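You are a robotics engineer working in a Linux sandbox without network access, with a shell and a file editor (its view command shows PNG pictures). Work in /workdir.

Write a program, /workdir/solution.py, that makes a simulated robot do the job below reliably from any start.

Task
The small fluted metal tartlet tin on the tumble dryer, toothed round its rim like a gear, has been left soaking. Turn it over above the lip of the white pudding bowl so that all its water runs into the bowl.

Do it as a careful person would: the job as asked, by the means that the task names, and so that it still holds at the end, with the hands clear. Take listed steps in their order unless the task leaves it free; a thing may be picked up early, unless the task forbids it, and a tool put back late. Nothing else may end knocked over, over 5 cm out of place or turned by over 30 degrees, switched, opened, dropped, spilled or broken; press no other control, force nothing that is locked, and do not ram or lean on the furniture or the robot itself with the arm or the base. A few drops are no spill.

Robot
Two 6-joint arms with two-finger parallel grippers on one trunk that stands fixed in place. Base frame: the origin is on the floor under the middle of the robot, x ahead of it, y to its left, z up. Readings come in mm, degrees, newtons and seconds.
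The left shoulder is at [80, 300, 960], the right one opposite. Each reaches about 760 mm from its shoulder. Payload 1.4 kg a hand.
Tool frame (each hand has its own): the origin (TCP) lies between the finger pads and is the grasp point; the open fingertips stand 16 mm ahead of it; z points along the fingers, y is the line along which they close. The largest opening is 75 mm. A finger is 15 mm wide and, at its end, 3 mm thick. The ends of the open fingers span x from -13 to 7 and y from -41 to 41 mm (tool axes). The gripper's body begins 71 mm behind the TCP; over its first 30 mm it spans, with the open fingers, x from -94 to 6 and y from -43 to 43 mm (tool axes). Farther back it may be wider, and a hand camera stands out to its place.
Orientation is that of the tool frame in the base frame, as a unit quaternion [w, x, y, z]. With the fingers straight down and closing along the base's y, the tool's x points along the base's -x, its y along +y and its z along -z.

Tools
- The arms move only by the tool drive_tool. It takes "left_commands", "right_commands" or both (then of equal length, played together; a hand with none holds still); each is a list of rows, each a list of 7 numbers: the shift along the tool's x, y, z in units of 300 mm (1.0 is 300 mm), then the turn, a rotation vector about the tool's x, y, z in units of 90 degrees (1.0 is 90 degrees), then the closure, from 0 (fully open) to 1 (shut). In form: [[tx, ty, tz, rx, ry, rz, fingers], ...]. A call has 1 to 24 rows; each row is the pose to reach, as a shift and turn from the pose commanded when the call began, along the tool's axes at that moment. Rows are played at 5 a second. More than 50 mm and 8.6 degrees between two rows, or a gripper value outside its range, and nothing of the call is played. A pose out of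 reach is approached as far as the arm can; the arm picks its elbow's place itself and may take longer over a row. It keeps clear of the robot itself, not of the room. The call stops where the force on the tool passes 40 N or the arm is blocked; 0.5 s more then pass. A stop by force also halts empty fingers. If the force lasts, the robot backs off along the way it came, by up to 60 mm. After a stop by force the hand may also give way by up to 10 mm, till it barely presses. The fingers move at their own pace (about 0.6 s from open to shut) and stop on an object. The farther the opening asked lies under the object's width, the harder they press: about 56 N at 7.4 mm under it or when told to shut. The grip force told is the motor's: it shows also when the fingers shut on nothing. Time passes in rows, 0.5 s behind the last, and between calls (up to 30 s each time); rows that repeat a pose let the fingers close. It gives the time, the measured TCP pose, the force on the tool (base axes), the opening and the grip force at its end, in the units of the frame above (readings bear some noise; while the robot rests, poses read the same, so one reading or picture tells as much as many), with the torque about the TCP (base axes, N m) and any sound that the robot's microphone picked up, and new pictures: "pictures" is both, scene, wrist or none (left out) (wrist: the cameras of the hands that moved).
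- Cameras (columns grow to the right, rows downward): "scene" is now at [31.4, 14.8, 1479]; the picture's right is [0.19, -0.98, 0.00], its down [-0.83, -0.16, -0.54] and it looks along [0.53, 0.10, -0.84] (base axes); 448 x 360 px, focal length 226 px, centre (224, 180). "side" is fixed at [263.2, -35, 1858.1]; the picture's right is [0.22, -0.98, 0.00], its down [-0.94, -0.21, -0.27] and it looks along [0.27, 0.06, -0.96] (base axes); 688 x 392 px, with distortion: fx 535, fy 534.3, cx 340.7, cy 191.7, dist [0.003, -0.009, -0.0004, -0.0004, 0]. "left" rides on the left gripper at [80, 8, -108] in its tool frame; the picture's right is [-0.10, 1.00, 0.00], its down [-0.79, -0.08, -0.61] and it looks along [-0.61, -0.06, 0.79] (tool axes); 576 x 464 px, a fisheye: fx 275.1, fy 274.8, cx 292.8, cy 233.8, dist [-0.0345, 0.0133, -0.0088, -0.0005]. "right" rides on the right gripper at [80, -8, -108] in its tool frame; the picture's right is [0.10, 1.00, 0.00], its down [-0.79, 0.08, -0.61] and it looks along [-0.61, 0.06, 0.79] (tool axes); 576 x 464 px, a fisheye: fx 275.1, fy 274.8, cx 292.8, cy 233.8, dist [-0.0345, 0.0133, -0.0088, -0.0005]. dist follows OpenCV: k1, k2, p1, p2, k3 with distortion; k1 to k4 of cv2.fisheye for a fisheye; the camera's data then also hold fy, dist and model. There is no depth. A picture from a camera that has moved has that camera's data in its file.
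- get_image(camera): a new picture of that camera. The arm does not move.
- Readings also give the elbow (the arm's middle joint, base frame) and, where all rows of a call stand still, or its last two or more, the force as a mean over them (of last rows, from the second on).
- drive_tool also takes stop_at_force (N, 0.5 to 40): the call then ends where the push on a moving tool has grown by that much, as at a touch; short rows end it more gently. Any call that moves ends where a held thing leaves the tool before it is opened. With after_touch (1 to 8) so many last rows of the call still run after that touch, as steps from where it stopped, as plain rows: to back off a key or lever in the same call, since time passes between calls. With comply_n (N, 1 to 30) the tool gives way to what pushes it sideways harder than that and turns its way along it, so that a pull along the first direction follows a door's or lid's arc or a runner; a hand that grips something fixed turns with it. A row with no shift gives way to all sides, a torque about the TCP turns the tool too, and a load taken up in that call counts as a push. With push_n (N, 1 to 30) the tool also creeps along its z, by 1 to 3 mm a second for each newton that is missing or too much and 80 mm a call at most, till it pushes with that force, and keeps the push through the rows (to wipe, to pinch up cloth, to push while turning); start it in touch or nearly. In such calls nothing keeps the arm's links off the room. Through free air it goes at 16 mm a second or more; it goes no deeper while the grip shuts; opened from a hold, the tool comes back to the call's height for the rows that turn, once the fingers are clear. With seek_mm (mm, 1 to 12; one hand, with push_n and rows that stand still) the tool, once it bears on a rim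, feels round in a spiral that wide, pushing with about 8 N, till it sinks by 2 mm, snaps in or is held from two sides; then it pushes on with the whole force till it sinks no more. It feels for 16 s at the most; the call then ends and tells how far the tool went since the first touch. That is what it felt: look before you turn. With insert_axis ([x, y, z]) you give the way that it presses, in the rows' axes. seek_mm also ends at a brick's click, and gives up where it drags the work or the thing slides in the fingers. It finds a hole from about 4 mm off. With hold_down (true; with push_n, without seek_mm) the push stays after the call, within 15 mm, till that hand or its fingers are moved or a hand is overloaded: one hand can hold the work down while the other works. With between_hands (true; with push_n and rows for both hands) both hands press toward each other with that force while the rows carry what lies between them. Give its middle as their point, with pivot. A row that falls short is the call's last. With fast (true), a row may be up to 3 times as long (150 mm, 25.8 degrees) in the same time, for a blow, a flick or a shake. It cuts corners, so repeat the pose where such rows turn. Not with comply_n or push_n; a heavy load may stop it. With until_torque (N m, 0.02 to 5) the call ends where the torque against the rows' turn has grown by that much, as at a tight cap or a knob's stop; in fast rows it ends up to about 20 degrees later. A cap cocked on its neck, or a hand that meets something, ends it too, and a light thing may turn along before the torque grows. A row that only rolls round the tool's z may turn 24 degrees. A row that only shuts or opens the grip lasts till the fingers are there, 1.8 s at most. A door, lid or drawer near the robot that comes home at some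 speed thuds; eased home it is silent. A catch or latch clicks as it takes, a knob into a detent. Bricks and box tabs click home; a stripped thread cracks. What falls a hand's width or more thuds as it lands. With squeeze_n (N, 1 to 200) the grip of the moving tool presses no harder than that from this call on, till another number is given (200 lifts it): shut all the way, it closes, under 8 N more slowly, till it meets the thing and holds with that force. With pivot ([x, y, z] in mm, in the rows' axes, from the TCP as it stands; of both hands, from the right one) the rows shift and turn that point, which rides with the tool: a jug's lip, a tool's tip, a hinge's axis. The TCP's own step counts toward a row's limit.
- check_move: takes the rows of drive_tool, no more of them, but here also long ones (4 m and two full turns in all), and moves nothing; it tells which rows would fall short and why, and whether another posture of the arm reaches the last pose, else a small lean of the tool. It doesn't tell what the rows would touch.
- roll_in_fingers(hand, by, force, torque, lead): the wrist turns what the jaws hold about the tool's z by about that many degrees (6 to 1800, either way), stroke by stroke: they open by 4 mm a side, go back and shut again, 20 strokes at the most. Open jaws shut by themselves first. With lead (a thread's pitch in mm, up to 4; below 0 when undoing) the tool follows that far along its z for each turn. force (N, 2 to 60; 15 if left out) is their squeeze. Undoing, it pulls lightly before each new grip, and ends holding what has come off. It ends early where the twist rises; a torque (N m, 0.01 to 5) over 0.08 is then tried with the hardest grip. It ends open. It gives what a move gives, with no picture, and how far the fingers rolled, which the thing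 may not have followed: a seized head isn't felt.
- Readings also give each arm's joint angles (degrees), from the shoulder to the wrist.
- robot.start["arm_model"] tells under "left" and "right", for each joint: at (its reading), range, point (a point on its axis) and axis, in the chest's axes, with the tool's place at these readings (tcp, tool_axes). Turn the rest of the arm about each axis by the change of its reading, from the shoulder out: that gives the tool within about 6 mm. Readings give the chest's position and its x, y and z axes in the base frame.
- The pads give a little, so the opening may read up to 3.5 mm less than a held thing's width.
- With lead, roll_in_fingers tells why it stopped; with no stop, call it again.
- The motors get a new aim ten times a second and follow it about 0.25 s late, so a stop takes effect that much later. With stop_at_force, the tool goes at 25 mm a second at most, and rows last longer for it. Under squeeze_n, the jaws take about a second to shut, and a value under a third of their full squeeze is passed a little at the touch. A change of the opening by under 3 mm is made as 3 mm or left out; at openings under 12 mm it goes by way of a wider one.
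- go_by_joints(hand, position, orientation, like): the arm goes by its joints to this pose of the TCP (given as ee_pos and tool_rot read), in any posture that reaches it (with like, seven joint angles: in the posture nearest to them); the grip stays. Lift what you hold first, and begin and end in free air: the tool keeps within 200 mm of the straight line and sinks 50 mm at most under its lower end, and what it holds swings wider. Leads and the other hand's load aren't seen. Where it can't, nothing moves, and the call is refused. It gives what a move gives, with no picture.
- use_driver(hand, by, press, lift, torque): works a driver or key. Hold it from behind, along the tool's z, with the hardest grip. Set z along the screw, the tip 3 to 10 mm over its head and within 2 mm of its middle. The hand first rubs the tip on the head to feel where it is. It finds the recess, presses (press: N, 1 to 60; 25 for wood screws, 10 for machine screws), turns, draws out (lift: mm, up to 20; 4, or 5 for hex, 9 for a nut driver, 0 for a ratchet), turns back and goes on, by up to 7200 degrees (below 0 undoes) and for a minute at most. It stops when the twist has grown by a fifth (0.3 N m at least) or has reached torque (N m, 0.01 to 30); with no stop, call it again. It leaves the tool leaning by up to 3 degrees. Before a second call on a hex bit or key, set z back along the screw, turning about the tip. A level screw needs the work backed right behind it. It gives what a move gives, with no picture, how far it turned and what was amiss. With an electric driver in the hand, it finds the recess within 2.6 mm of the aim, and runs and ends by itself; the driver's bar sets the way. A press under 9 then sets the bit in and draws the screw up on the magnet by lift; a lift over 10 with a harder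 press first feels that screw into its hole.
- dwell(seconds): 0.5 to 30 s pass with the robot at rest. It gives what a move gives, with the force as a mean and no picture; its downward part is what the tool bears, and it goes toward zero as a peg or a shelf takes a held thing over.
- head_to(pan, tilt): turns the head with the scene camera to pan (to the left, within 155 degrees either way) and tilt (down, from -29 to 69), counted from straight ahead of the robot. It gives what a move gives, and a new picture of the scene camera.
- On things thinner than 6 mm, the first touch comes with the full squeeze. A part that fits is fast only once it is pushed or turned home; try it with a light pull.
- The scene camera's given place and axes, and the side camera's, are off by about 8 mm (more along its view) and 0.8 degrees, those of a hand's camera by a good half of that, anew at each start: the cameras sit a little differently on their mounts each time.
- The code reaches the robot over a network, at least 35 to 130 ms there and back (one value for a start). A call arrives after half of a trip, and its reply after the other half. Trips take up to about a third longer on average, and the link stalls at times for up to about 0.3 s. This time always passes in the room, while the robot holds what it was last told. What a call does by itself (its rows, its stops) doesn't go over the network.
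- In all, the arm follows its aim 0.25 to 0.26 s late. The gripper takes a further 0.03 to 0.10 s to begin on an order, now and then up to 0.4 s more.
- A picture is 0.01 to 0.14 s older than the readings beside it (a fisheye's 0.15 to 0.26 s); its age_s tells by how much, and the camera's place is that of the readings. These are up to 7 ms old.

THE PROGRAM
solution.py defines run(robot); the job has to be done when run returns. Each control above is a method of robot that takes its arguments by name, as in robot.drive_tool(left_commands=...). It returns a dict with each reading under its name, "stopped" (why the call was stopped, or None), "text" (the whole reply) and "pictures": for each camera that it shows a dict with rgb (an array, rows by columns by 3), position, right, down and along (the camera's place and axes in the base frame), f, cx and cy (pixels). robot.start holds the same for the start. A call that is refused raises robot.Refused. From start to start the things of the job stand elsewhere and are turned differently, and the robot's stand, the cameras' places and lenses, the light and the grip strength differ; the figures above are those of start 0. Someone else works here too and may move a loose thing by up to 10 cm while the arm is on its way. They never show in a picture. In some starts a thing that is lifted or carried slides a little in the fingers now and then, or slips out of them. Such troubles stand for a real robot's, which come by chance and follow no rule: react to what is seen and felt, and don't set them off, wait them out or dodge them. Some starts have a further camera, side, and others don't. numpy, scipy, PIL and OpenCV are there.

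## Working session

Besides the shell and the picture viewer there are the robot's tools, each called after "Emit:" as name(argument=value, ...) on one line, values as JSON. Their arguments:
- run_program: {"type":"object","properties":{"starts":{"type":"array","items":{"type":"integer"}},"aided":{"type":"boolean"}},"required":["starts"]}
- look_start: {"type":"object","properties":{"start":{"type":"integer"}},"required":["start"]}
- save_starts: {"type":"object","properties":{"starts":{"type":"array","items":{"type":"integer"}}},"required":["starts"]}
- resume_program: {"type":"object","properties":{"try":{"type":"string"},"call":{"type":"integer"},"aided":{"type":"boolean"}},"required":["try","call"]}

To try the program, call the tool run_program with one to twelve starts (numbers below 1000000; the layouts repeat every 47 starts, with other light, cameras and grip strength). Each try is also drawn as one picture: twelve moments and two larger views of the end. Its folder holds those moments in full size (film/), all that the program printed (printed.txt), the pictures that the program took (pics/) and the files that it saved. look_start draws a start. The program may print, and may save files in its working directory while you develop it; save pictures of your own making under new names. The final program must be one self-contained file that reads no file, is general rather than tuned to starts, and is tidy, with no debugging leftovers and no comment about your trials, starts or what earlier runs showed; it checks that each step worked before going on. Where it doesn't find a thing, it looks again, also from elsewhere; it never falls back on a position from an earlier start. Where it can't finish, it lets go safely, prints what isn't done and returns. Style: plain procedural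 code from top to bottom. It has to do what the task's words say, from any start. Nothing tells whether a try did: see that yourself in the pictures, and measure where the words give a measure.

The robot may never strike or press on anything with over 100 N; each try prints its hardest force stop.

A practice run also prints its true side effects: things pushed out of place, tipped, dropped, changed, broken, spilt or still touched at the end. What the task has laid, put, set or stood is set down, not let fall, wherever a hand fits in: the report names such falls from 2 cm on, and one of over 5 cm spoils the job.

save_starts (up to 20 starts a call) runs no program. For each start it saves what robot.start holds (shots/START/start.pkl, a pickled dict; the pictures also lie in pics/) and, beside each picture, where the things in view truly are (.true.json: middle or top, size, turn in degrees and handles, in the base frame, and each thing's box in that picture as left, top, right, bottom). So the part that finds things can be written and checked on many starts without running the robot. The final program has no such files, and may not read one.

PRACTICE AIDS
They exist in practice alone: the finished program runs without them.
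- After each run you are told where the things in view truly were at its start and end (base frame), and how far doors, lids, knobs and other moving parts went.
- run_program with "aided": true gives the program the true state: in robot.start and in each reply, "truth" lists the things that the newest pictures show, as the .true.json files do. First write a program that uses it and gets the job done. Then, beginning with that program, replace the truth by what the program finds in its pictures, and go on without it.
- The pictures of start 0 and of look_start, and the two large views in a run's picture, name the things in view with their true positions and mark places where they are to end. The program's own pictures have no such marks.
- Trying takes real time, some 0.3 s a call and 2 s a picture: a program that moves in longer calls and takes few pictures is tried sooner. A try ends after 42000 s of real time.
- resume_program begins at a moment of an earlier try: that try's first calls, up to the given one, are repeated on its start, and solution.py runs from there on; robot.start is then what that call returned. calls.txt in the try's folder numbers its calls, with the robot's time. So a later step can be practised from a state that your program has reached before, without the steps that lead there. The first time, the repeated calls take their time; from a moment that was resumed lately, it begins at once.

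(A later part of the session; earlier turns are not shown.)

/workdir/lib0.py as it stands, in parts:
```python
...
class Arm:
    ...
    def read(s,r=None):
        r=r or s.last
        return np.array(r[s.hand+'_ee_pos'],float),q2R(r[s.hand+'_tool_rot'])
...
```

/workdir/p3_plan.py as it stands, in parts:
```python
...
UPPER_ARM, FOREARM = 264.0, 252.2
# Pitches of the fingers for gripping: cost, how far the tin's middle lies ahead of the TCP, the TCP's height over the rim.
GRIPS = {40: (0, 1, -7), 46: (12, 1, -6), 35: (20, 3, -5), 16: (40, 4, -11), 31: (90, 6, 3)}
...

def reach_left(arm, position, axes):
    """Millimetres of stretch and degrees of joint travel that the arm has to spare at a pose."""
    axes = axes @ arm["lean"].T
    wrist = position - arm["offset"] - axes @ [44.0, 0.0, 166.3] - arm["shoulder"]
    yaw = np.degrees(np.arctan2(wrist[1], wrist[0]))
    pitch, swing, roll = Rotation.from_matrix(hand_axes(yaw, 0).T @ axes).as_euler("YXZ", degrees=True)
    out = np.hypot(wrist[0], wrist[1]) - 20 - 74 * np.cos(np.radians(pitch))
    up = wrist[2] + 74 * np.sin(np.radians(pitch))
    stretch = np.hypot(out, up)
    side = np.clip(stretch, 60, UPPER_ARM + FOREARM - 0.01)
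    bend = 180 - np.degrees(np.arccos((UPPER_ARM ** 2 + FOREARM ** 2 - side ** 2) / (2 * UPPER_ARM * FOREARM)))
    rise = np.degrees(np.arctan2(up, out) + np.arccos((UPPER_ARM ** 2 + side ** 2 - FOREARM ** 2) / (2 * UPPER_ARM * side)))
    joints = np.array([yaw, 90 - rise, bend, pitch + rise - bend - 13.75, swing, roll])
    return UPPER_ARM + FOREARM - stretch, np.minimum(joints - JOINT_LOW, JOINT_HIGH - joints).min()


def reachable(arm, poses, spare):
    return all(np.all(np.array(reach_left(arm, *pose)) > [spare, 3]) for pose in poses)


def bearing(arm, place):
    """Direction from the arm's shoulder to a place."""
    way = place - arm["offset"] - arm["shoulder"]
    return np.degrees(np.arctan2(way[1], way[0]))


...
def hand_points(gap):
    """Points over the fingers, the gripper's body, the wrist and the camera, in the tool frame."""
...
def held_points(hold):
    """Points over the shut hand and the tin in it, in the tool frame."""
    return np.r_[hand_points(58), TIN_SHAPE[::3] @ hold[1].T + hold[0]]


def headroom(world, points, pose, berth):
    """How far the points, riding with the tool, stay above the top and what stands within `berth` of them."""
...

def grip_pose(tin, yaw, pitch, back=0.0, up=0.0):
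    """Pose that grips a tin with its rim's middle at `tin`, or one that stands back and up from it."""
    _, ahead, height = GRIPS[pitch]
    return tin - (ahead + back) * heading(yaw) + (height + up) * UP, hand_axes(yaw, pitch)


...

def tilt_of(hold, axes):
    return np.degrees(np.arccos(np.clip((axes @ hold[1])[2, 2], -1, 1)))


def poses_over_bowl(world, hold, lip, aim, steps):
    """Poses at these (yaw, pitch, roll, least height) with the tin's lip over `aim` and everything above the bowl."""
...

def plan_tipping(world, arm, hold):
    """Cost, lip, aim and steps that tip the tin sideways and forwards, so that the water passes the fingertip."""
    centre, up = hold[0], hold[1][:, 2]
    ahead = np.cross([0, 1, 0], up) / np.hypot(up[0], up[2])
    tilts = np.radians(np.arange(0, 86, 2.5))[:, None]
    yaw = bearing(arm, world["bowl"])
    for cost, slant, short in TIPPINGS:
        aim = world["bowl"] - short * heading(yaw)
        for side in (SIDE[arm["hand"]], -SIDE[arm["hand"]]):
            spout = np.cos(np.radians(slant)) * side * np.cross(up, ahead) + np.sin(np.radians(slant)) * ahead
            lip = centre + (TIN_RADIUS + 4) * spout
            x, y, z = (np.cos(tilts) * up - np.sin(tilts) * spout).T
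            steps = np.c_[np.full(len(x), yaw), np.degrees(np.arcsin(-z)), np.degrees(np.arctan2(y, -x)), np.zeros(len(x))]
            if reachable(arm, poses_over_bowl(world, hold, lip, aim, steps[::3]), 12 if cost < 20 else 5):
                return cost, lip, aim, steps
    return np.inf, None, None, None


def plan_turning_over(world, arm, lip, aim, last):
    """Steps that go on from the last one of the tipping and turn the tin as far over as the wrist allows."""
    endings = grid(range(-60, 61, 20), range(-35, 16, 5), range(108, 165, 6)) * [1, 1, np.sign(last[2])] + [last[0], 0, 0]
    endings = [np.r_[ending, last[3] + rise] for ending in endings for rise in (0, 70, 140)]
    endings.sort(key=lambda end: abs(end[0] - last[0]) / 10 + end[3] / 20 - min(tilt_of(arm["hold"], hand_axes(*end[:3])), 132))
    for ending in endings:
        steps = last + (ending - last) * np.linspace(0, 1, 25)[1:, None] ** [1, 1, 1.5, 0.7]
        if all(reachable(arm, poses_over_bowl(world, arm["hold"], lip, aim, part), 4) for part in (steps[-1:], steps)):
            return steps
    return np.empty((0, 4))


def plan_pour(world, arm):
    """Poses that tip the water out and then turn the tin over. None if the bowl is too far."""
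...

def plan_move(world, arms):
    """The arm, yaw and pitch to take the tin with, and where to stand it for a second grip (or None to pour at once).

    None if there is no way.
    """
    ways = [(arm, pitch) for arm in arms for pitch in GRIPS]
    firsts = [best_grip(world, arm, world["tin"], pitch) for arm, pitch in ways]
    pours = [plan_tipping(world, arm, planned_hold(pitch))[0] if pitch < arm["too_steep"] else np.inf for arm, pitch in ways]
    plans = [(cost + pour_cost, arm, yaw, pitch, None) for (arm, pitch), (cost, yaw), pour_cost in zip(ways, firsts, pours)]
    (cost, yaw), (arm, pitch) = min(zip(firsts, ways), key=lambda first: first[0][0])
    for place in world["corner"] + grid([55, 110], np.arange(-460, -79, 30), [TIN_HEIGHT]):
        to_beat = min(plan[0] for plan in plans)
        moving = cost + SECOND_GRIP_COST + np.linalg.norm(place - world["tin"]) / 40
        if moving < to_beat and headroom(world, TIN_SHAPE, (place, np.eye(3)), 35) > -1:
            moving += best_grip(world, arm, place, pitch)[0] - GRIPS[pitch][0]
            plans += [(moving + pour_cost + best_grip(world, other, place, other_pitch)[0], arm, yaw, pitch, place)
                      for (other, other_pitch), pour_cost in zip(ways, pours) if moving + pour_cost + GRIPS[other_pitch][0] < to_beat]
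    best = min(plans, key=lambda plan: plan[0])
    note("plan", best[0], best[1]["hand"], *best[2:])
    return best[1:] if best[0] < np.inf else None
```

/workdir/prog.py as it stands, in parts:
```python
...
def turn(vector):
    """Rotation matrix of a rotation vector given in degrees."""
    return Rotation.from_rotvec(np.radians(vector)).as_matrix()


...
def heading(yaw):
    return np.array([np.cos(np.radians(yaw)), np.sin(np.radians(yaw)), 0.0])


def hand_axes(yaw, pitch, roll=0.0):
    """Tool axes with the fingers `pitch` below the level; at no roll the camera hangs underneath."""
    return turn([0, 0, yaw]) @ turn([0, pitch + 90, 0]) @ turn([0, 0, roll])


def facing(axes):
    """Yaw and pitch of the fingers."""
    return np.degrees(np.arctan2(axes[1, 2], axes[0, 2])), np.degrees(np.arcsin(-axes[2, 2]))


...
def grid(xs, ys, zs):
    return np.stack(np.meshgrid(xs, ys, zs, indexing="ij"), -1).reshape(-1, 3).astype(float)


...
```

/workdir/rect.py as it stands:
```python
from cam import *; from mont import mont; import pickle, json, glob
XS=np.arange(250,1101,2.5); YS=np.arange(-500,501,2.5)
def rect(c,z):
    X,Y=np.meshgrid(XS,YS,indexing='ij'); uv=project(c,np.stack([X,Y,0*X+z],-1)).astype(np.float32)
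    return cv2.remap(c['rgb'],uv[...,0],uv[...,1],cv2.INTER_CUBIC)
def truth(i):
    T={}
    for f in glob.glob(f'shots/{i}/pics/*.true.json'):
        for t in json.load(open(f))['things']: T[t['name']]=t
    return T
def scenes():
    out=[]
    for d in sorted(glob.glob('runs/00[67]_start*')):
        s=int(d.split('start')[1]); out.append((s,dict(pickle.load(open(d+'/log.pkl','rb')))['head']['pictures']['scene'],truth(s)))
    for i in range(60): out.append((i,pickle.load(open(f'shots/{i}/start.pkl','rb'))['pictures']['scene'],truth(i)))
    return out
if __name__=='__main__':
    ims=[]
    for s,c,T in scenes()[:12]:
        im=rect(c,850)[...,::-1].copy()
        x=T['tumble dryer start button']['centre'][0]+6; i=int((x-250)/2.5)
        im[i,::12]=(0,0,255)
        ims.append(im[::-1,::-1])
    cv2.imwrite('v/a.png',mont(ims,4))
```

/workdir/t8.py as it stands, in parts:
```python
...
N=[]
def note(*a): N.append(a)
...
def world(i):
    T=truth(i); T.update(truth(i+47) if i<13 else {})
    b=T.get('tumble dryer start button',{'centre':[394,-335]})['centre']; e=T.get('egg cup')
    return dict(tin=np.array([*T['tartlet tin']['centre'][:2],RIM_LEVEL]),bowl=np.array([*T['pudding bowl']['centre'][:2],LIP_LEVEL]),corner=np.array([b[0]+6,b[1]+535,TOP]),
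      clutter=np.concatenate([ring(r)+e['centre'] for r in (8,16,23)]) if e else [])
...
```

```bash
cd /workdir && cat p2_see.py p2b_scene.py p2c_wrist.py
```

```text
# ---------------------------------------------------------------- pictures

def project(camera, points):
    """Pixels at which points appear."""
    axes = np.array([camera["right"], camera["down"], camera["along"]], float)
    seen = (np.asarray(points, float) - camera["position"]) @ axes.T
    if camera.get("model") == "fisheye":
        radius = np.hypot(seen[..., 0], seen[..., 1]) + 1e-9
        angle = np.arctan2(radius, seen[..., 2])
        scale = angle * np.polyval([*camera["dist"][::-1], 1], angle ** 2) / radius
    else:
        scale = 1 / np.maximum(seen[..., 2], 1e-3)
    return np.stack([camera["cx"] + camera["f"] * seen[..., 0] * scale,
                     camera["cy"] + camera.get("fy", camera["f"]) * seen[..., 1] * scale], -1)


def sample(image, pixels):
    """Image values at a two-dimensional array of pixels."""
    pixels = pixels.astype(np.float32)
    return np.concatenate([cv2.remap(image, part[..., 0], part[..., 1], cv2.INTER_LINEAR, borderMode=cv2.BORDER_REPLICATE)
                           for part in np.array_split(pixels, len(pixels) // 30000 + 1)])


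def log_colours(camera, blur):
    return cv2.GaussianBlur(np.log(camera["rgb"].astype(np.float32) + 25), (0, 0), blur)


def outline_scores(camera, outlines, blur, floor, hidden=None, pale=1.0):
    """How well each closed outline (an array of outlines by points by 3) follows edges in the picture, 0 to 1.

    Edges that are paler inside the outline than outside count `pale` times.
    """
    light = log_colours(camera, blur).mean(2)
    slope = np.dstack([cv2.Sobel(light, cv2.CV_32F, 1, 0), cv2.Sobel(light, cv2.CV_32F, 0, 1)]) / 8
    pixels = project(camera, outlines)
    tangent = np.roll(pixels, -1, 1) - np.roll(pixels, 1, 1)
    length = np.linalg.norm(tangent, axis=2) + 1e-9
    found = sample(slope, pixels)
    across = (found[..., 0] * tangent[..., 1] - found[..., 1] * tangent[..., 0]) / length
    match = np.where(across > 0, 1, pale) * across ** 2 / ((found ** 2).sum(2) + floor ** 2)
    inside = ((pixels > 2) & (pixels < np.array(light.shape[::-1]) - 3)).all(2)
    if hidden is not None:
        inside &= sample(hidden, pixels) < 0.5
    return (match * length * inside).sum(1) / np.maximum((length * inside).sum(1), 0.75 * length.sum(1))


# ---------------------------------------------------------------- survey with the head camera

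CELL = 4.0
MAP_X = np.arange(260.0, 1060.0, CELL)
MAP_Y = np.arange(-520.0, 420.0, CELL)


def plan_view(camera, level):
    """Lightness and colourfulness of the picture, laid out on a level plane."""
    cells = grid(MAP_X, MAP_Y, [level]).reshape(len(MAP_X), len(MAP_Y), 3)
    colours = sample(log_colours(camera, 0.5), project(camera, cells))
    light = colours.mean(2)
    tint = colours - light[..., None]
    usual = np.median(tint[light > np.percentile(light, 70)], 0)
    return light, np.linalg.norm(tint - usual, axis=2)


def band_mean(image, inner, outer):
    """Mean of a map over a ring round each cell."""
    steps = np.arange(-round(outer / CELL), round(outer / CELL) + 1) * CELL
    radius = np.hypot(*np.meshgrid(steps, steps))
    kernel = ((radius >= inner) & (radius <= outer)).astype(np.float32)
    return cv2.filter2D(image.astype(np.float32), -1, kernel / kernel.sum(), borderType=cv2.BORDER_REPLICATE)


def spot_bowl(camera):
    """Middle of the bowl's lip: a ring of the right size that is white inside. None if there is none."""
    light, colour = plan_view(camera, LIP_LEVEL)
    white = band_mean((light > np.percentile(light, 75) - 0.25) & (colour < 0.15), 0, BOWL_RADIUS - 10) > 0.85
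    places = grid(MAP_X, MAP_Y, [LIP_LEVEL])[white.ravel()]
    if not len(places):
        return None
    scores = outline_scores(camera, places[:, None] + ring(BOWL_RADIUS), 0.7, 0.012)
    return places[scores.argmax()] if scores.max() > 0.7 else None


def first_drop(light, start, way, drop):
    """First row from `start` on, going one way, beyond which most of a map gets darker by `drop`."""
    for row in range(start, len(light) - 3 if way > 0 else 2, way):
        if np.median(light[row] - light[row + 3 * way]) > drop:
            return row + 2 * way
    return len(light) - 1 if way > 0 else 0


def survey(camera):
    """Where the tin, the bowl, the top's edges and other things are. None if the tin or the bowl doesn't show."""
    bowl = spot_bowl(camera)
    if bowl is None:
        return None
    light, colour = plan_view(camera, TOP)
    row, column = np.searchsorted(MAP_X, bowl[0]), np.searchsorted(MAP_Y, bowl[1])
    front = first_drop(light[:, max(column - 25, 0):column + 75], row, -1, 0.13)
    left = first_drop(light[front:front + 130].T, column, 1, 0.25)
    right = first_drop(light[front:front + 130].T, column, -1, 0.13)
    on_top = np.zeros(light.shape, bool)
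    on_top[front + 2:front + 150, right + 2:left - 1] = True
    rim_light, rim_colour = plan_view(camera, RIM_LEVEL - 4)
    dark = (rim_light < np.median(light[on_top]) - 0.4) & (rim_colour < 0.25) & on_top
    likeness = band_mean(dark, 0, TIN_RADIUS - 4) - 1.5 * band_mean(dark, TIN_RADIUS + 3, TIN_RADIUS + 18)
    if likeness.max() < 0.55:
        return None
    on_top[front:front + 150, left - 1:left + 12] = True
    other = cv2.morphologyEx(((colour > 0.3) & on_top).astype(np.uint8), cv2.MORPH_OPEN, np.ones((3, 3), np.uint8))
    return {"tin": grid(MAP_X, MAP_Y, [RIM_LEVEL])[likeness.argmax()], "bowl": bowl,
            "clutter": grid(MAP_X, MAP_Y, [TOP])[other.ravel() > 0],
            "corner": np.array([MAP_X[front], MAP_Y[left], TOP])}


# ---------------------------------------------------------------- measuring with a hand camera

TIN_SHAPE = np.concatenate([ring(TIN_RADIUS), ring(TIN_FOOT, -TIN_HEIGHT)])
BOWL_SHAPE = np.concatenate([ring(*size) for size in ((BOWL_RADIUS, 0), (72, -3), (66, -24), (53.5, -41), (37.5, -57))])
# How things look: their shape, the faintest edge that counts, the worth of an outline that is paler than what lies behind.
TIN_LOOK = (TIN_SHAPE, 0.06, 0.4)
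BOWL_LOOK = (BOWL_SHAPE, 0.025, 1.0)
FINGER_EDGE = np.array([[-28, 37.5, -17], [-20, 37.5, -3.8], [-13, 37.5, 5], [-5.5, 37.5, 13], [5.5, 37.5, 13.6],
                        [6.5, 40, 11.4], [6.5, 42.5, -4], [6.5, 44.4, -14], [6.5, 52, -32], [6.5, 58, -47]])


def moved_camera(camera, position, axes):
    """The camera's data in the frame in which its present frame has this pose."""
    moved = dict(camera, position=position + axes @ camera["position"])
    moved.update({name: axes @ camera[name] for name in ("right", "down", "along")})
    return moved


def trace(camera, corners, pale, pull=1.0):
    """Points along a line of corners, evenly spaced in the picture, their outward normals, and `pale` and `pull` for each."""
    pixels = project(camera, corners)
    run = np.r_[0, np.cumsum(np.linalg.norm(np.diff(pixels, axis=0), axis=1))]
    steps = np.linspace(0, run[-1], 2 * int(np.clip(run[-1] / 3, 8, 400)) + 1)[1::2]
    points = np.stack([np.interp(steps, run, corners[:, k]) for k in range(3)], 1)
    tangents = np.gradient(project(camera, points), axis=0)
    normals = tangents[:, ::-1] * [1, -1] / (np.linalg.norm(tangents, axis=1, keepdims=True) + 1e-9)
    normals *= np.sign(np.sum((project(camera, points) - pixels.mean(0)) * normals))
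    return points, normals, np.full(len(points), pale), np.full(len(points), pull)


def vessel_lines(camera, look, centre, axes):
    """The silhouette of the tin or the bowl at a pose, and the near side of its rim, which steers a fit only from above."""
    shape, _, pale = look
    points = shape @ axes.T + centre
    hull = cv2.convexHull(project(camera, points).astype(np.float32), returnPoints=False).ravel()
    x, y, z = axes.T @ (camera["position"] - centre)
    near = shape[:17] @ (axes @ turn([0, 0, np.degrees(np.arctan2(y, x)) - 60])).T + centre
    return [trace(camera, points[np.r_[hull, hull[0]]], pale), trace(camera, near, 1.0, float(z > 0.1 * np.hypot(x, y)))]


def fit_outline(camera, lines_at, centre, axes, freedom, reaches, floor, hidden=None):
    """Shift and turn a body till its lines lie on edges. Gives its pose and how well each point of them does, 0 to 1."""
    light = log_colours(camera, 0.7).mean(2)
    change = np.zeros(6)
    for reach in (*reaches, 3):
        place, pose = centre + change[:3], turn(change[3:]) @ axes
        points, normals, pale, pull = (np.concatenate(part) for part in zip(*lines_at(place, pose)))
        pixels = project(camera, points)
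        shown = ((pixels > 2) & (pixels < np.array(light.shape[::-1]) - 3)).all(1)
        if hidden is not None:
            shown &= sample(hidden, pixels[None])[0] < 0.5
        if shown.mean() < 0.35:
            return centre, axes, np.zeros(len(points))
        body, pixels, normals, pale = (points[shown] - place) @ pose, pixels[shown], normals[shown], pale[shown]
        steps = np.arange(-reach - 1, reach + 1.01, 0.25)
        profiles = sample(light, pixels[:, None] + steps[:, None] * normals[:, None])
        rises, steps = profiles[:, 8:] - profiles[:, :-8], steps[4:-4]
        strengths = np.maximum(rises, -0.8 * pale[:, None] * rises)
        best = (strengths * (1 - 0.3 * (steps / reach) ** 2)).argmax(1)
        strength, rise = strengths[np.arange(len(best)), best], rises[np.arange(len(best)), best]
        weights = np.sqrt(np.clip(strength / (3 * floor), 0, 1)) * (strength > floor)
        edges = pixels + steps[best][:, None] * normals

        def costs(trial):
            placed = body @ (turn(trial[3:]) @ axes).T + centre + trial[:3]
            miss = ((project(camera, placed) - edges) * normals).sum(1) / max(0.8, reach / 5)
            return np.r_[pull[shown] * weights * np.sign(miss) * np.sqrt(np.log1p(miss ** 2)), trial / freedom]

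        matches = (abs(steps[best]) < 1.8) * (weights > 0) * np.where(rise > 0, 1, pale)
        stride = np.array([2, 2, 2, 0.3, 0.3, 0.3]) * reach
        change = least_squares(costs, change, bounds=(change - stride, change + stride),
                               x_scale=np.minimum(freedom, stride), max_nfev=12).x
    return place, pose, matches


def fit_mount(camera):
    """Pose at which the open fingers appear to a hand camera (given in the tool frame), or None."""
    def lines_at(centre, axes):
        return [trace(camera, (FINGER_EDGE * [1, side, 1]) @ axes.T + centre, 0.0) for side in (1, -1)]

    freedom = np.array([8, 8, 8, 0.35, 0.35, 0.35])
    centre, axes, matches = fit_outline(camera, lines_at, np.zeros(3), np.eye(3), freedom, (26, 16, 8, 4, 3), 0.15)
    return (centre, axes) if matches.mean() > 0.85 else None


def cover(camera, shapes):
    """Mask of the picture's parts that these convex bodies hide."""
    mask = np.zeros(camera["rgb"].shape[:2], np.uint8)
    for shape in shapes:
        cv2.fillConvexPoly(mask, cv2.convexHull(project(camera, shape).round().astype(np.int32)), 1)
    return cv2.dilate(mask, np.ones((9, 9), np.uint8)).astype(np.float32)


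def finger_shapes(gap):
    finger = np.r_[[[-60, 37.5, -60], [6.5, 37.5, -60], [6.5, 61, -60]], FINGER_EDGE] - [0, (75 - gap) / 2, 0]
    return [finger * [1, side, 1] for side in (1, -1)]


def locate(camera, look, centre, axes, span, hidden):
    """Find the tin or the bowl within `span` of a guess. Gives its pose and the share of its lines that matches."""
    shape, floor, pale = look
    sight = centre - camera["position"]
    along = sight / np.linalg.norm(sight)
    across = np.cross(along, UP) / np.linalg.norm(along[:2])
    step = max(np.linalg.norm(sight), 1.4 * span) / 110
    fine = np.arange(-span, span + 0.1, step)
    shifts = grid(np.arange(-span, span + 0.1, 93 * step ** 2 / shape[0, 0]), fine, fine)
    shifts = shifts @ np.array([along, across, np.cross(along, across)])
    shifts = shifts[(abs(shifts[:, 2]) < 38) & (np.linalg.norm(shifts, axis=1) <= span)]
    sights = sight + shifts
    swings = np.arctan2(sights[:, 1], sights[:, 0]) - np.arctan2(sight[1], sight[0])
    turns = axes @ Rotation.from_rotvec(swings[:, None] * UP).as_matrix() @ axes.T
    silhouette = vessel_lines(camera, look, centre, axes)[0][0] - centre
    silhouette = silhouette[np.linspace(0, len(silhouette), 40, endpoint=False).astype(int)]
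    scores = np.zeros(len(shifts))
    for points, worth, weight in ((silhouette, pale, 1), (shape[:48:2] @ axes.T, 1, 0.5)):
        for part in np.array_split(np.arange(len(shifts)), len(shifts) // 8000 + 1):
            outlines = (centre + shifts[part])[:, None] + points @ turns[part].transpose(0, 2, 1)
            scores[part] += weight * outline_scores(camera, outlines, 1.8, floor / 6, hidden, worth)
    starts = [(np.zeros(3), (3, 3)), (np.zeros(3), (7, 5, 4, 3))]
    for _ in range(5):
        starts.append((shifts[scores.argmax()], (6, 5, 4, 3)))
        scores[np.linalg.norm(shifts - starts[-1][0], axis=1) < 10] = 0
    fits = [fit_outline(camera, lambda place, pose: vessel_lines(camera, look, place, pose), centre + shift, axes,
                        np.array([20, 20, 20, 5, 5, 0.05]), reaches, floor, hidden) for shift, reaches in starts]
    place, pose, matches = max(fits, key=lambda fit: (2 * fit[2] - 1).sum() * (1 - 0.2 * np.linalg.norm(fit[0] - centre) / span))
    return place, pose, matches.mean()
```

```bash
cd /workdir && cat e8.py lib0.py sm.py t8.py tl.py t10.py; ls runs | tail -30
```

```text
def run(robot):
    A=Arm(robot,'right'); A.g=0.0
    p0,R0_=A.read(); yaw=np.degrees(np.arctan2(R0_[1,2],R0_[0,2])); c=p0+4*np.array([np.cos(np.radians(yaw)),np.sin(np.radians(yaw)),0])
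    A.move(p0+[0,0,60],mm=10)
    pitch=np.degrees(np.arcsin(-R0_[2,2])); R=R0_@Rz(np.degrees(np.arcsin(np.sin(np.radians(24))/np.cos(np.radians(40)))))
    n=R[:,1]*-np.sign(R[2,1]); e=np.array([n[0],n[1],0]); e/=np.linalg.norm(e); d=-np.sin(np.radians(24))*e-np.array([0,0,np.cos(np.radians(24))])
    P=c+29.5*e+2*d
    A.move(P-45*d,R,0.68,mm=10,deg=4); settle(A,P-45*d,R); snap(A,'above')
    settle(A,P-22*d,R); settle(A,P,R,tol=1.2,n=5); snap(A,'in')
    r=A.play([(A.p,A.R,1.0)]*8,squeeze_n=56,pictures='wrist')
    A.p=A.p+np.array([0,0,12.])
    for i in range(20):
        p,R=A.read(); t=thing(r,'tartlet tin')
        print('%.1f'%r['time'],'%.0f'%p[2],r['right_finger_gap'],r['right_grasp_force'],t and np.array(t['centre'])-p,t and (t['tilt'],t['yaw']))
        r=A.play([(A.p+np.array([-0.5,0,6]),A.R,1.0)],pictures='wrist')
import numpy as np, cv2, pickle, time
from scipy.spatial.transform import Rotation as Rot
np.set_printoptions(precision=1, suppress=True, linewidth=160)
def rv(v): return Rot.from_rotvec(v).as_matrix()
def Rx(a): return rv([np.radians(a),0,0])
def Ry(a): return rv([0,np.radians(a),0])
def Rz(a): return rv([0,0,np.radians(a)])
R0=np.diag([-1.,1,-1])
def q2R(q): return Rot.from_quat([q[1],q[2],q[3],q[0]]).as_matrix()
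def R2q(R):
    q=Rot.from_matrix(R).as_quat(); return [float(q[3]),float(q[0]),float(q[1]),float(q[2])]
def ori(yaw,pitch,roll=0): return Rz(yaw)@Ry(pitch-90)@R0@Rz(roll)
SIDE={'left':1,'right':-1}
def ik(hand,p,R):
    s=SIDE[hand]
    W=p-R@np.array([44.,0,166.3])-np.array([60,300.*s,960])
    yaw=np.degrees(np.arctan2(W[1],W[0]))
    M=Rz(-yaw)@R@R0
    a,b,c=Rot.from_matrix(M).as_euler('YXZ',degrees=True)
    pit=np.radians(a+90)
    r=np.hypot(W[0],W[1])-20-74*np.cos(pit); z=W[2]+74*np.sin(pit)
    d=np.hypot(r,z)
    if d>516.2 or d<60: return None
    el=180-np.degrees(np.arccos((264**2+252.25**2-d*d)/(2*264*252.25)))
    up=np.degrees(np.arctan2(z,r)+np.arccos((264**2+d*d-252.25**2)/(2*264*d)))
    q2=90-up; q4=el+13.75
    q5=(a+180-q2-q4+180)%360-180
    return np.array([-s*yaw,q2,0,q4,q5,90+s*b,s*c])
LO=np.array([-148,-88,-1,2,-88,2,-118.]); HI=np.array([173,118,1,175,88,178,118.])
def margin(q):
    if q is None: return -99
    m=np.minimum(q-LO,HI-q); m[2]=99; m[3]=min(m[3],q[3]-13.75)
    return m.min()
class Arm:
    def __init__(s,robot,hand):
        s.robot=robot; s.hand=hand; s.last=robot.start
        s.p,s.R=s.read(); s.g=0.
    def read(s,r=None):
        r=r or s.last
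        return np.array(r[s.hand+'_ee_pos'],float),q2R(r[s.hand+'_tool_rot'])
    def rows(s,poses):
        out=[]
        for p,R,g in poses:
            out.append([float(x) for x in (*(s.R.T@(p-s.p)/300),*(Rot.from_matrix(s.R.T@R).as_rotvec()/(np.pi/2)),g)])
        return out
    def play(s,poses,**kw):
        pics=kw.pop('pictures','none')
        for i in range(0,len(poses),24):
            ch=poses[i:i+24]
            s.last=s.robot.drive_tool(**{s.hand+'_commands':s.rows(ch)},pictures=pics if i+24>=len(poses) else 'none',**kw)
            s.p,s.R,s.g=ch[-1]
            if s.last['stopped']:
                print('STOPPED',s.last['stopped']); s.p,s.R=s.read(); break
        return s.last
    def move(s,p,R=None,g=None,mm=30,deg=6,hold=0,**kw):
        R=s.R if R is None else R; g=s.g if g is None else g; p=np.array(p,float)
        w=Rot.from_matrix(s.R.T@R).as_rotvec()
        n=int(max(1,np.ceil(np.linalg.norm(p-s.p)/mm),np.ceil(np.degrees(np.linalg.norm(w))/deg)))
        poses=[(s.p+(p-s.p)*k/n,s.R@rv(w*k/n),g) for k in range(1,n+1)]
        return s.play(poses+[poses[-1]]*hold,**kw)
    def show(s,tag=''):
        p,R=s.read(); r=s.last
        print(tag,'t',r['time'],'cmd',s.p,'err',p-s.p,'rot err',np.degrees(Rot.from_matrix(R@s.R.T).as_rotvec()),'F',r[s.hand+'_force'],'gap',r[s.hand+'_finger_gap'],r[s.hand+'_grasp_force'],'q',r[s.hand+'_joint angles'])
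def thing(r,name):
    t=r.get('truth')
    if isinstance(t,dict): t=t.get('things',t)
    for x in t or []:
        if x['name']==name: return x
LOG=[]
def keep(tag,r):
    LOG.append((tag,r)); pickle.dump(LOG,open('log.pkl','wb'))
def settle(A,p,R,tol=1.5,n=4,**kw):
    for i in range(n):
        pr,Rr=A.read(); e=p-pr; w=Rot.from_matrix(R@Rr.T).as_rotvec()
        if np.abs(e).max()<tol and np.degrees(np.linalg.norm(w))<1: break
        A.move(A.p+e,rv(w)@A.R,mm=8,**kw)
    pr,Rr=A.read()
    print('  settle',i,'err',pr-p,np.degrees(Rot.from_matrix(Rr@R.T).as_rotvec()),'off',A.p-p)
def goto(A,p,R,**kw):
    A.move(p,R,**kw); settle(A,p,R)
def step(A,d,**kw):
    return A.move(A.p+np.array(d,float),**kw)
def snap(A,tag):
    r=A.robot.get_image(camera=A.hand); rr=dict(A.last); rr.update(pictures=r['pictures'],truth=r.get('truth')); rr['hand']=A.hand
    keep(tag,rr); t=thing(rr,'tartlet tin')
    p,R=A.read()
    if t: print(tag,'t',A.last['time'],'tin',t['centre'],'yaw',t['yaw'],'tilt',t['tilt'],'in hand',R.T@(np.array(t['centre'])-p),'gap',A.last[A.hand+'_finger_gap'])
    else: print(tag,'no tin')
    return rr
# one-line summary per run: python sm.py 019
import pickle,sys,glob,numpy as np
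from lib0 import *
for d in sorted(glob.glob('runs/'+sys.argv[1]+'*')):
    N=[l.split(None,1) for l in open(d+'/notes.txt') if ' ' in l]; out=[]; last=None
    for t,l in N:
        w=l.split(); nums=l.replace('[',' ').replace(']',' ').split()
        if w[0]=='grip': out.append(f"@{t} G{w[1]}")
        if w[0]=='hold':
            v=np.array([float(x) for x in (nums[1],nums[2],nums[4],nums[5])])
            if last is None or np.any(abs(v-last)>[3,2.5,4,0.25]): out.append("h(%.0f,%.0f,t%.0f,%.1f)"%tuple(v)); last=v
        if w[0]=='grip': last=None
        if w[0]=='tilt': out.append('T%.0f'%float(w[1]))
        if w[0]=='down': out.append('D'+nums[-1])
        if w[0]=='see' and float(w[-1])<0.7: out.append('LOW:'+w[1]+w[-1])
        if w[0] in('STOPPED','TEXT'): out.append(f'@{t} '+l.strip()[-60:])
    print(d[5:],' '.join(out))
for f in ('p1_geom','p2_see','p2b_scene','p2c_wrist','p3_plan'): exec(open(f+'.py').read())
import time,lib0
from rect import truth
N=[]
def note(*a): N.append(a)
np.set_printoptions(precision=0,suppress=True)
arms=[dict(hand=h,shoulder=np.array([60.,300*s,960]),offset=np.zeros(3),lean=np.eye(3),too_steep=90) for h,s in SIDE.items()]
def world(i):
    T=truth(i); T.update(truth(i+47) if i<13 else {})
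    b=T.get('tumble dryer start button',{'centre':[394,-335]})['centre']; e=T.get('egg cup')
    return dict(tin=np.array([*T['tartlet tin']['centre'][:2],RIM_LEVEL]),bowl=np.array([*T['pudding bowl']['centre'][:2],LIP_LEVEL]),corner=np.array([b[0]+6,b[1]+535,TOP]),
      clutter=np.concatenate([ring(r)+e['centre'] for r in (8,16,23)]) if e else [])
if __name__=='__main__':
  for i in range(47):
    w=world(i); t=time.time()
    p=plan_move(w,arms)
    if p is None: print(i,'NO PLAN',w['tin'],w['bowl']); continue
    s=f"{i} c{N[-1][1]:.0f} {p[0]['hand'][0]} sw{p[1]-bearing(p[0],w['tin']):.0f} p{p[2]}"
    if p[3] is not None:
        w['tin']=p[3]; p=plan_move(w,arms); s+=f" RELAY {(w['tin']-w['corner'])[:2]} {p[0]['hand'][0]} sw{p[1]-bearing(p[0],w['tin']):.0f} p{p[2]} {'' if p[3] is None else 'AGAIN'}"
    h=planned_hold(p[2]); p[0]['hold']=h; path=plan_pour(w,p[0])
    print(s,'pour%d'%plan_tipping(w,p[0],h)[0],'z%.0f'%path[-1][0][2],'sw%.0f'%(facing(path[-1][1])[0]-facing(path[0][1])[0]),'tilt%.0f'%tilt_of(h,path[-1][1]),'%.0fs'%(time.time()-t),end=' | ')
import pickle,sys,glob,numpy as np
from lib0 import thing,q2R
np.set_printoptions(precision=0,suppress=True,linewidth=200)
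d=glob.glob('runs/'+sys.argv[1]+'*')[0]; L=pickle.load(open(d+'/log.pkl','rb'))
t0,t1=(float(x) for x in sys.argv[2:4]) if len(sys.argv)>3 else (0,1e9)
for n,st,k,r in L:
    if n in('locate','start') or 'left_ee_pos' not in r or not t0<=r['time']<=t1: continue
    h='right' if 'right_commands' in k else 'left' if 'left_commands' in k else None
    if not h: continue
    T=thing(r,'tartlet tin')
    print('%.0f'%r['time'],h[0],'/'.join(s for s in st if s not in('drive','glide')),len(k[h+'_commands']),np.array(r[h+'_ee_pos']),'F',np.array(r[h+'_force']),'g',r[h+'_finger_gap'],*(('tin',np.array(T['centre']),T['tilt'],T['yaw']) if T else ()))
# in-hand pose of the tin (truth, in reading tool frame) while gripping
import pickle,sys,glob,numpy as np
from lib0 import *
np.set_printoptions(precision=0,suppress=True,linewidth=200)
for d in sorted(glob.glob('runs/'+sys.argv[1]+'*')):
    L=pickle.load(open(d+'/log.pkl','rb')); print(d); last=None; out=[]
    for n,st,k,r in L:
        if n!='drive_tool': continue
        h='right' if 'right_commands' in k else 'left'
        T=thing(r,'tartlet tin')
        if k[h+'_commands'][-1][6]<1 or not T: last=None; continue
        m,M=np.array(r[h+'_ee_pos']),q2R(r[h+'_tool_rot']); v=M.T@(np.array(T['centre'])-m); g=r[h+'_finger_gap']
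        if last is None or np.linalg.norm(v-last[0])>3 or abs(g-last[1])>0.5:
            out.append('%.0f%s %s %s g%.1f t%d'%(r['time'],h[0],st[0][:5],v,g,T['tilt'])); last=(v,g)
    print(' | '.join(out))
013_start38
013_start42
014_start0
014_start7
015_start12
015_start2
015_start9
016_start103
016_start104
016_start105
016_start107
016_start108
016_start109
016_start110
016_start111
016_start112
016_start113
016_start114
016_start115
017_start108
018_start108
019_start103
019_start108
019_start114
019_start115
019_start116
019_start117
019_start118
019_start119
020_start108
```

```bash
cd /workdir && diff -q old2/p5_job.py p5_job.py; diff -q old2/p3_plan.py p3_plan.py; cat > t18.py <<'E'
for f in ('p1_geom','p2_see','p2b_scene','p2c_wrist','p3_plan'): exec(open(f+'.py').read())
np.set_printoptions(precision=1,suppress=True,linewidth=200)
# finger in the wall plane
poly=np.array([(6.5,-40),(6.5,13.5),(-5.5,13.5),(-13,5),(-20,-3.5),(-28,-17),(-32,-23)])
pts=np.concatenate([np.linspace(a,b,60) for a,b in zip(poly[:-1],poly[1:])])
for p in (22,25,28,32,35,40,45,50,55):
    a=np.arcsin(np.sin(np.radians(p))/np.cos(np.radians(24)))
    dn=pts[:,0]*np.cos(a)+pts[:,1]*np.sin(a); fw=pts[:,1]*np.cos(a)-pts[:,0]*np.sin(a)
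    out=[]
    for dep in (-2,0,2,4,6):
        m=dn+dep>0; half=15.5-(dn[m]+dep)*5.8/25
        lo,hi=(-half-fw[m]).max(),(half-fw[m]).min()
        out.append('d%d tip%.0f play%.0f al%.0f'%(dep,dn.max()+dep,hi-lo,(hi+lo)/2))
    print(p,' | '.join(out))
def pinch_pose(tin,yaw,pitch,side,depth=2):
    s=np.radians(24); axes=hand_axes(yaw,pitch,side*np.degrees(np.arcsin(np.sin(s)/np.cos(np.radians(pitch)))))
    o=-side*axes[:,1]*[1,1,0]/np.cos(s); al=np.sin(s)*o+np.cos(s)*UP
    return tin+28*o-depth*al,axes
arm=dict(hand='right',shoulder=np.array([60.,-300,960]),offset=np.zeros(3),lean=np.eye(3))
def held_points(hold): return np.r_[hand_points(2), TIN_SHAPE[::3] @ hold[1].T + hold[0]]
for p in (25,28,32,35,40,45,50):
    best=max((max([r for r in range(560,780,4) if reachable(arm,[pinch_pose(np.array([60+r,-300,RIM_LEVEL]),sw,p,1)],6)] or [0]),sw) for sw in range(-60,21,5))
    P,A=pinch_pose(np.zeros(3),0,p,1); hold=(-A.T@P,A.T); up=hold[1][:,2]
    away=hold[0]-up*(hold[0]@up); away/=np.linalg.norm(away); ahead=np.cross(away,up); res=[]
    for slant in (-30,-15,0,15,30):
      b=(0,0)
      for sw in range(-50,11,10):
        spout=np.cos(np.radians(slant))*away+np.sin(np.radians(slant))*ahead; lip=hold[0]+33*spout
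        tilts=np.radians(np.arange(0,86,7.5))[:,None]; x,y,z=(np.cos(tilts)*up-np.sin(tilts)*spout).T
        steps=np.c_[np.full(len(x),sw),np.degrees(np.arcsin(-z)),np.degrees(np.arctan2(y,-x)),np.zeros(len(x))]
        for r in range(780,560,-5):
            w=dict(bowl=np.array([60+r+20,-300,LIP_LEVEL]),corner=np.array([400,200,TOP]),clutter=[])
            if reachable(arm,poses_over_bowl(w,hold,lip,w['bowl']-[20,0,0],steps),5): b=max(b,(r,sw)); break
      res.append((slant,*b))
    print(p,'tin reach',best,'pour',res, 'cam',headroom(dict(bowl=np.array([0,900,0]),corner=np.array([-900,0,0]),clutter=[]),hand_points(2)[-0:][hand_points(2)[:,2]<-50],pinch_pose(np.array([0,0,RIM_LEVEL]),0,p,1),10).round())
E
python t18.py
```

```text
22 d-2 tip9 play6 al-1 | d0 tip11 play1 al0 | d2 tip13 play-4 al2 | d4 tip15 play-9 al4 | d6 tip17 play-14 al6
25 d-2 tip10 play7 al-2 | d0 tip12 play3 al-1 | d2 tip14 play-2 al1 | d4 tip16 play-6 al3 | d6 tip18 play-10 al4
28 d-2 tip11 play8 al-3 | d0 tip13 play4 al-1 | d2 tip15 play-0 al0 | d4 tip17 play-4 al2 | d6 tip19 play-7 al3
32 d-2 tip11 play8 al-3 | d0 tip13 play5 al-2 | d2 tip15 play2 al-1 | d4 tip17 play-1 al0 | d6 tip19 play-5 al2
35 d-2 tip12 play9 al-3 | d0 tip14 play6 al-3 | d2 tip16 play3 al-1 | d4 tip18 play0 al-1 | d6 tip20 play-3 al1
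40 d-2 tip12 play10 al-4 | d0 tip14 play7 al-3 | d2 tip16 play5 al-2 | d4 tip18 play2 al-1 | d6 tip20 play-0 al-1
45 d-2 tip13 play11 al-4 | d0 tip15 play8 al-3 | d2 tip17 play6 al-3 | d4 tip19 play4 al-2 | d6 tip21 play2 al-1
50 d-2 tip13 play11 al-4 | d0 tip15 play10 al-3 | d2 tip17 play8 al-3 | d4 tip19 play6 al-2 | d6 tip21 play4 al-2
55 d-2 tip13 play12 al-3 | d0 tip15 play10 al-3 | d2 tip17 play9 al-3 | d4 tip19 play7 al-3 | d6 tip21 play6 al-2
25 tin reach (740, -15) pour [(-30, 725, -20), (-15, 720, -20), (0, 695, -10), (15, 655, 0), (30, 600, 0)] cam -17.0
28 tin reach (732, -10) pour [(-30, 715, -20), (-15, 710, -20), (0, 680, -10), (15, 640, 0), (30, 590, 0)] cam -8.0
32 tin reach (720, -10) pour [(-30, 705, -20), (-15, 695, -20), (0, 665, -10), (15, 620, 0), (30, 570, 0)] cam 3.0
35 tin reach (712, -10) pour [(-30, 695, -20), (-15, 680, -20), (0, 650, -10), (15, 605, 0), (30, 0, 0)] cam 11.0
40 tin reach (696, -10) pour [(-30, 675, -30), (-15, 655, -20), (0, 620, -10), (15, 580, -10), (30, 0, 0)] cam 23.0
45 tin reach (684, -20) pour [(-30, 650, -20), (-15, 630, -20), (0, 595, -10), (15, 0, 0), (30, 0, 0)] cam 36.0
50 tin reach (668, -20) pour [(-30, 625, -20), (-15, 600, -20), (0, 565, -10), (15, 0, 0), (30, 0, 0)] cam 50.0
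```

```bash
cd /workdir && python - <<'E'
s=open('p3_plan.py').read()
a=s.index('# Pitches of the fingers for gripping'); b=s.index('def reach_left')
s=s[:a]+'''WALL_SLOPE, WALL_RADIUS = np.radians(24), 29.0
PINCH_OPENING = 24.0
# A grip is (yaw, pitch, side): the fingers pinch the tin's wall, and the tin lies to their left (1) or right (-1).
# For each pitch: its cost, and how far down the wall the TCP goes. Flat pitches reach farther but need the front edge.
PINCHES = {45: (0, 3), 40: (8, 2.5), 35: (25, 2), 27: (50, 0.5), 20: (90, -1)}
SECOND_GRIP_COST = 70
# Stations on the way to a grip: how far up the wall's slope, and how far back.
STATIONS = ((115, 50), (55, 20), (16, 0))


'''+s[b:]
s=s.replace('hand_points(58)','hand_points(2)')
a=s.index('def grip_pose'); b=s.index('def tilt_of')
s=s[:a]+'''def up_the_wall(axes):
    """The steepest way up between the fingers."""
    way = UP - axes[2, 1] * axes[:, 1]
    return way / np.linalg.norm(way)


def grip_pose(tin, grip, up=0.0, back=0.0):
    """Pose that pinches a tin with its rim's middle at `tin`, or one that stands up and back from it."""
    yaw, pitch, side = grip
    axes = hand_axes(yaw, pitch, side * np.degrees(np.arcsin(np.sin(WALL_SLOPE) / np.cos(np.radians(pitch)))))
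    outward = -side * axes[:, 1] * [1, 1, 0] / np.cos(WALL_SLOPE)
    return tin + WALL_RADIUS * outward + (up - PINCHES[pitch][1]) * up_the_wall(axes) - back * heading(yaw), axes


def best_grip(world, arm, tin, pitch, side, shun=None):
    """Cost and grip for the best way to come at a tin there. The cost is infinite if there is none.

    With `shun`, a yaw at which the fingers met one of the wall's six corners, only yaws between corners count.
    """
    best = (np.inf, None)
    points = hand_points(PINCH_OPENING)
    for swing in sorted(range(-60, 61, 5), key=abs):
        cost, grip = PINCHES[pitch][0] + abs(swing) * 0.4, (bearing(arm, tin) + swing - 10 * side, pitch, side)
        if cost > best[0]:
            break
        if shun is not None and abs((grip[0] - shun) % 60 - 30) > 9:
            continue
        way = [grip_pose(tin, grip, *station) for station in ((0, 0), *STATIONS)]
        cost += next((extra for spare, extra in ((16, 0), (10, 15), (4, 40), (-5, 200), (-20, 400)) if reachable(arm, way, spare)), np.inf)
        if cost < best[0]:
            cost += next((extra for berth, extra in ((30, 0), (20, 15), (12, 40))
                          if all(headroom(world, points, pose, berth) > 0 for pose in way)), np.inf)
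        if cost < best[0]:
            best = cost, grip
    return best


def planned_hold(pitch, side):
    """Pose of the tin in the tool frame after a grip as planned."""
    position, axes = grip_pose(np.zeros(3), (0, pitch, side))
    return -axes.T @ position, axes.T


'''+s[b:]
a=s.index('def plan_tipping'); b=s.index('def plan_turning_over')
s=s[:a]+'''def plan_tipping(world, arm, hold):
    """Cost, lip, aim and steps that tip the tin away from the fingers, as near to the bowl's middle as the arm reaches."""
    centre, up = hold[0], hold[1][:, 2]
    side = np.sign(centre[1])
    away = turn(30 * side * up) @ (centre - (centre @ up) * up)
    away /= np.linalg.norm(away)
    lip = centre + TIN_RADIUS * away
    tilts = np.radians(np.arange(0, 86, 2.5))[:, None]
    x, y, z = (np.cos(tilts) * up - np.sin(tilts) * away).T
    yaw = bearing(arm, world["bowl"])
    steps = np.c_[np.full(len(x), yaw - 20 * side), np.degrees(np.arcsin(-z)), np.degrees(np.arctan2(y, -x)), np.zeros(len(x))]
    for cost, short, spare in ((0, 0, 20), (6, 8, 16), (15, 14, 10), (35, 20, 5), (80, 28, 5), (150, 36, 4), (300, 44, 3)):
        aim = world["bowl"] - short * heading(yaw) - 6 * heading(yaw + 90 * side)
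        if reachable(arm, poses_over_bowl(world, hold, lip, aim, steps[::3]), spare):
            return cost, lip, aim, steps
    return np.inf, None, None, None


'''+s[b:]
s=s.replace('*end[:3])), 132))','*end[:3])), 140))')
a=s.index('def plan_move')
s=s[:a]+'''def plan_move(world, arms):
    """The arm and grip to take the tin with, and where to stand it for a second grip (or None to pour at once).

    None if there is no way.
    """
    ways = [(arm, pitch, side) for arm in arms for pitch in PINCHES for side in (1, -1)]
    firsts = [(*best_grip(world, arm, world["tin"], pitch, side), arm) for arm, pitch, side in ways]
    pours = [plan_tipping(world, arm, planned_hold(pitch, side))[0] if pitch < arm["too_steep"] else np.inf for arm, pitch, side in ways]
    best = min(((cost + pour_cost, arm, grip, None) for (cost, grip, arm), pour_cost in zip(firsts, pours)), key=lambda plan: plan[0])
    cost, grip, arm = min(firsts, key=lambda first: first[0])
    for place in world["corner"] + grid([55, 110], np.arange(-460, -79, 30), [TIN_HEIGHT]):
        moving = cost + SECOND_GRIP_COST + np.linalg.norm(place - world["tin"]) / 40
        if moving < best[0] and headroom(world, TIN_SHAPE, (place, np.eye(3)), 35) > -1:
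            moving += best_grip(world, arm, place, *grip[1:])[0] - PINCHES[grip[1]][0]
            for (other, pitch, side), pour_cost in zip(ways, pours):
                if moving + pour_cost + PINCHES[pitch][0] < best[0]:
                    total = moving + pour_cost + best_grip(world, other, place, pitch, side)[0]
                    best = min(best, (total, arm, grip, place), key=lambda plan: plan[0])
    note("plan", best[0], best[1]["hand"], *best[2:])
    return best[1:] if best[0] < np.inf else None
'''
open('p3_plan.py','w').write(s)
s=open('t8.py').read()
a=s.index('    s=f"{i} c')
s=s[:a]+'''    def f(p): return f"{p[0]['hand'][0]} sw{p[1][0]-bearing(p[0],w['tin']):.0f} p{p[1][1]} s{p[1][2]}"
    s=f"{i} c{N[-1][1]:.0f} "+f(p)
    if p[2] is not None:
        w['tin']=p[2]; p=plan_move(w,arms); s+=f" RELAY {(w['tin']-w['corner'])[:2]} {f(p)} {'' if p[2] is None else 'AGAIN'}"
    h=planned_hold(*p[1][1:]); p[0]['hold']=h; path=plan_pour(w,p[0])
    print(s,'pour%d'%plan_tipping(w,p[0],h)[0],'z%.0f'%path[-1][0][2],'sw%.0f'%(facing(path[-1][1])[0]-facing(path[0][1])[0]),'tilt%.0f'%tilt_of(h,path[-1][1]),'%.0fs'%(time.time()-t),end=' | ')
'''
open('t8.py','w').write(s)
E
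python t8.py
```

```text
0 c0 l sw-10 p45 s1 pour0 z1057 sw40 tilt140 1s | 1 c0 r sw-10 p45 s1 pour0 z1127 sw20 tilt141 1s | 2 c31 l sw-10 p35 s1 pour6 z1090 sw20 tilt146 0s | 3 c0 r sw-10 p45 s1 pour0 z1057 sw40 tilt140 1s | 4 c0 r sw-10 p45 s1 pour0 z1057 sw20 tilt137 1s | 5 c176 l sw-10 p45 s1 RELAY [  55. -250.] r sw-10 p20 s1  pour15 z991 sw20 tilt138 1s | 6 c0 r sw-10 p45 s1 pour0 z1127 sw20 tilt141 1s | 7 c0 l sw-10 p45 s1 pour0 z1013 sw20 tilt137 1s | 8 c0 r sw-10 p45 s1 pour0 z1057 sw20 tilt137 1s | 9 c215 l sw-20 p40 s1 RELAY [  55. -220.] r sw-10 p20 s1  pour35 z991 sw20 tilt138 1s | 10 c31 r sw-10 p35 s1 pour6 z1090 sw20 tilt146 0s | 11 c0 r sw-10 p45 s1 pour0 z1127 sw20 tilt141 1s | 12 c0 r sw-10 p45 s1 pour0 z1127 sw20 tilt141 1s | 13 c40 r sw-10 p35 s1 pour15 z1090 sw20 tilt146 0s | 14 c0 r sw-10 p45 s1 pour0 z1057 sw20 tilt137 1s | 15 c126 l sw-10 p45 s1 RELAY [  55. -160.] r sw-10 p27 s1  pour0 z1090 sw20 tilt141 1s | 16 c0 l sw-10 p45 s1 pour0 z1013 sw20 tilt137 1s | 17 c0 l sw-10 p45 s1 pour0 z1034 sw20 tilt141 0s | 18 c0 r sw-10 p45 s1 pour0 z1013 sw20 tilt137 0s | 19 c0 r sw-10 p45 s1 pour0 z1057 sw20 tilt141 0s | 20 c0 r sw-10 p45 s1 pour0 z1127 sw20 tilt141 1s | 21 c0 l sw-10 p45 s1 pour0 z1057 sw20 tilt137 1s | 22 c6 r sw-10 p45 s1 pour6 z1017 sw20 tilt141 0s | 23 c40 l sw-10 p35 s1 pour15 z1090 sw20 tilt146 0s | 24 c0 l sw-10 p45 s1 pour0 z1034 sw20 tilt141 0s | 25 c74 l sw-10 p45 s1 RELAY [ 110. -100.] r sw-10 p45 s1  pour0 z1034 sw20 tilt141 1s | 26 c0 l sw-10 p45 s1 pour0 z1054 sw20 tilt144 0s | 27 c8 l sw-10 p40 s1 pour0 z1073 sw20 tilt146 0s | 28 c0 l sw-10 p45 s1 pour0 z1034 sw20 tilt141 0s | 29 c0 r sw-10 p45 s1 pour0 z1013 sw20 tilt137 0s | 30 c0 l sw-10 p45 s1 pour0 z1057 sw20 tilt137 1s | 31 c14 l sw-10 p40 s1 pour6 z1073 sw20 tilt146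 0s | 32 c0 r sw-10 p45 s1 pour0 z1057 sw40 tilt140 1s | 33 c14 r sw-10 p40 s1 pour6 z1073 sw20 tilt146 0s | 34 c60 r sw-10 p35 s1 pour35 z1090 sw20 tilt146 0s | 35 c105 l sw-10 p35 s1 pour80 z1090 sw20 tilt146 0s | 36 c14 l sw-10 p40 s1 pour6 z1073 sw20 tilt146 0s | 37 c4 r sw0 p45 s-1 pour0 z1127 sw-20 tilt141 1s | 38 c40 r sw-10 p35 s1 pour15 z1090 sw20 tilt146 0s | 39 c0 r sw-10 p45 s1 pour0 z1057 sw20 tilt137 1s | 40 c242 l sw-10 p45 s1 RELAY [  55. -160.] r sw-10 p20 s1  pour80 z991 sw20 tilt138 1s | 41 c0 r sw-10 p45 s1 pour0 z1127 sw20 tilt141 1s | 42 c119 l sw-20 p40 s1 RELAY [ 110. -100.] r sw-10 p35 s1  pour6 z1090 sw20 tilt146 1s | 43 c23 r sw-10 p40 s1 pour0 z1034 sw20 tilt141 0s | 44 c0 r sw-10 p45 s1 pour0 z1127 sw20 tilt141 1s | 45 c6 r sw-25 p45 s1 pour0 z1127 sw20 tilt141 1s | 46 c0 l sw-10 p45 s1 pour0 z1057 sw40 tilt140 1s | 
```

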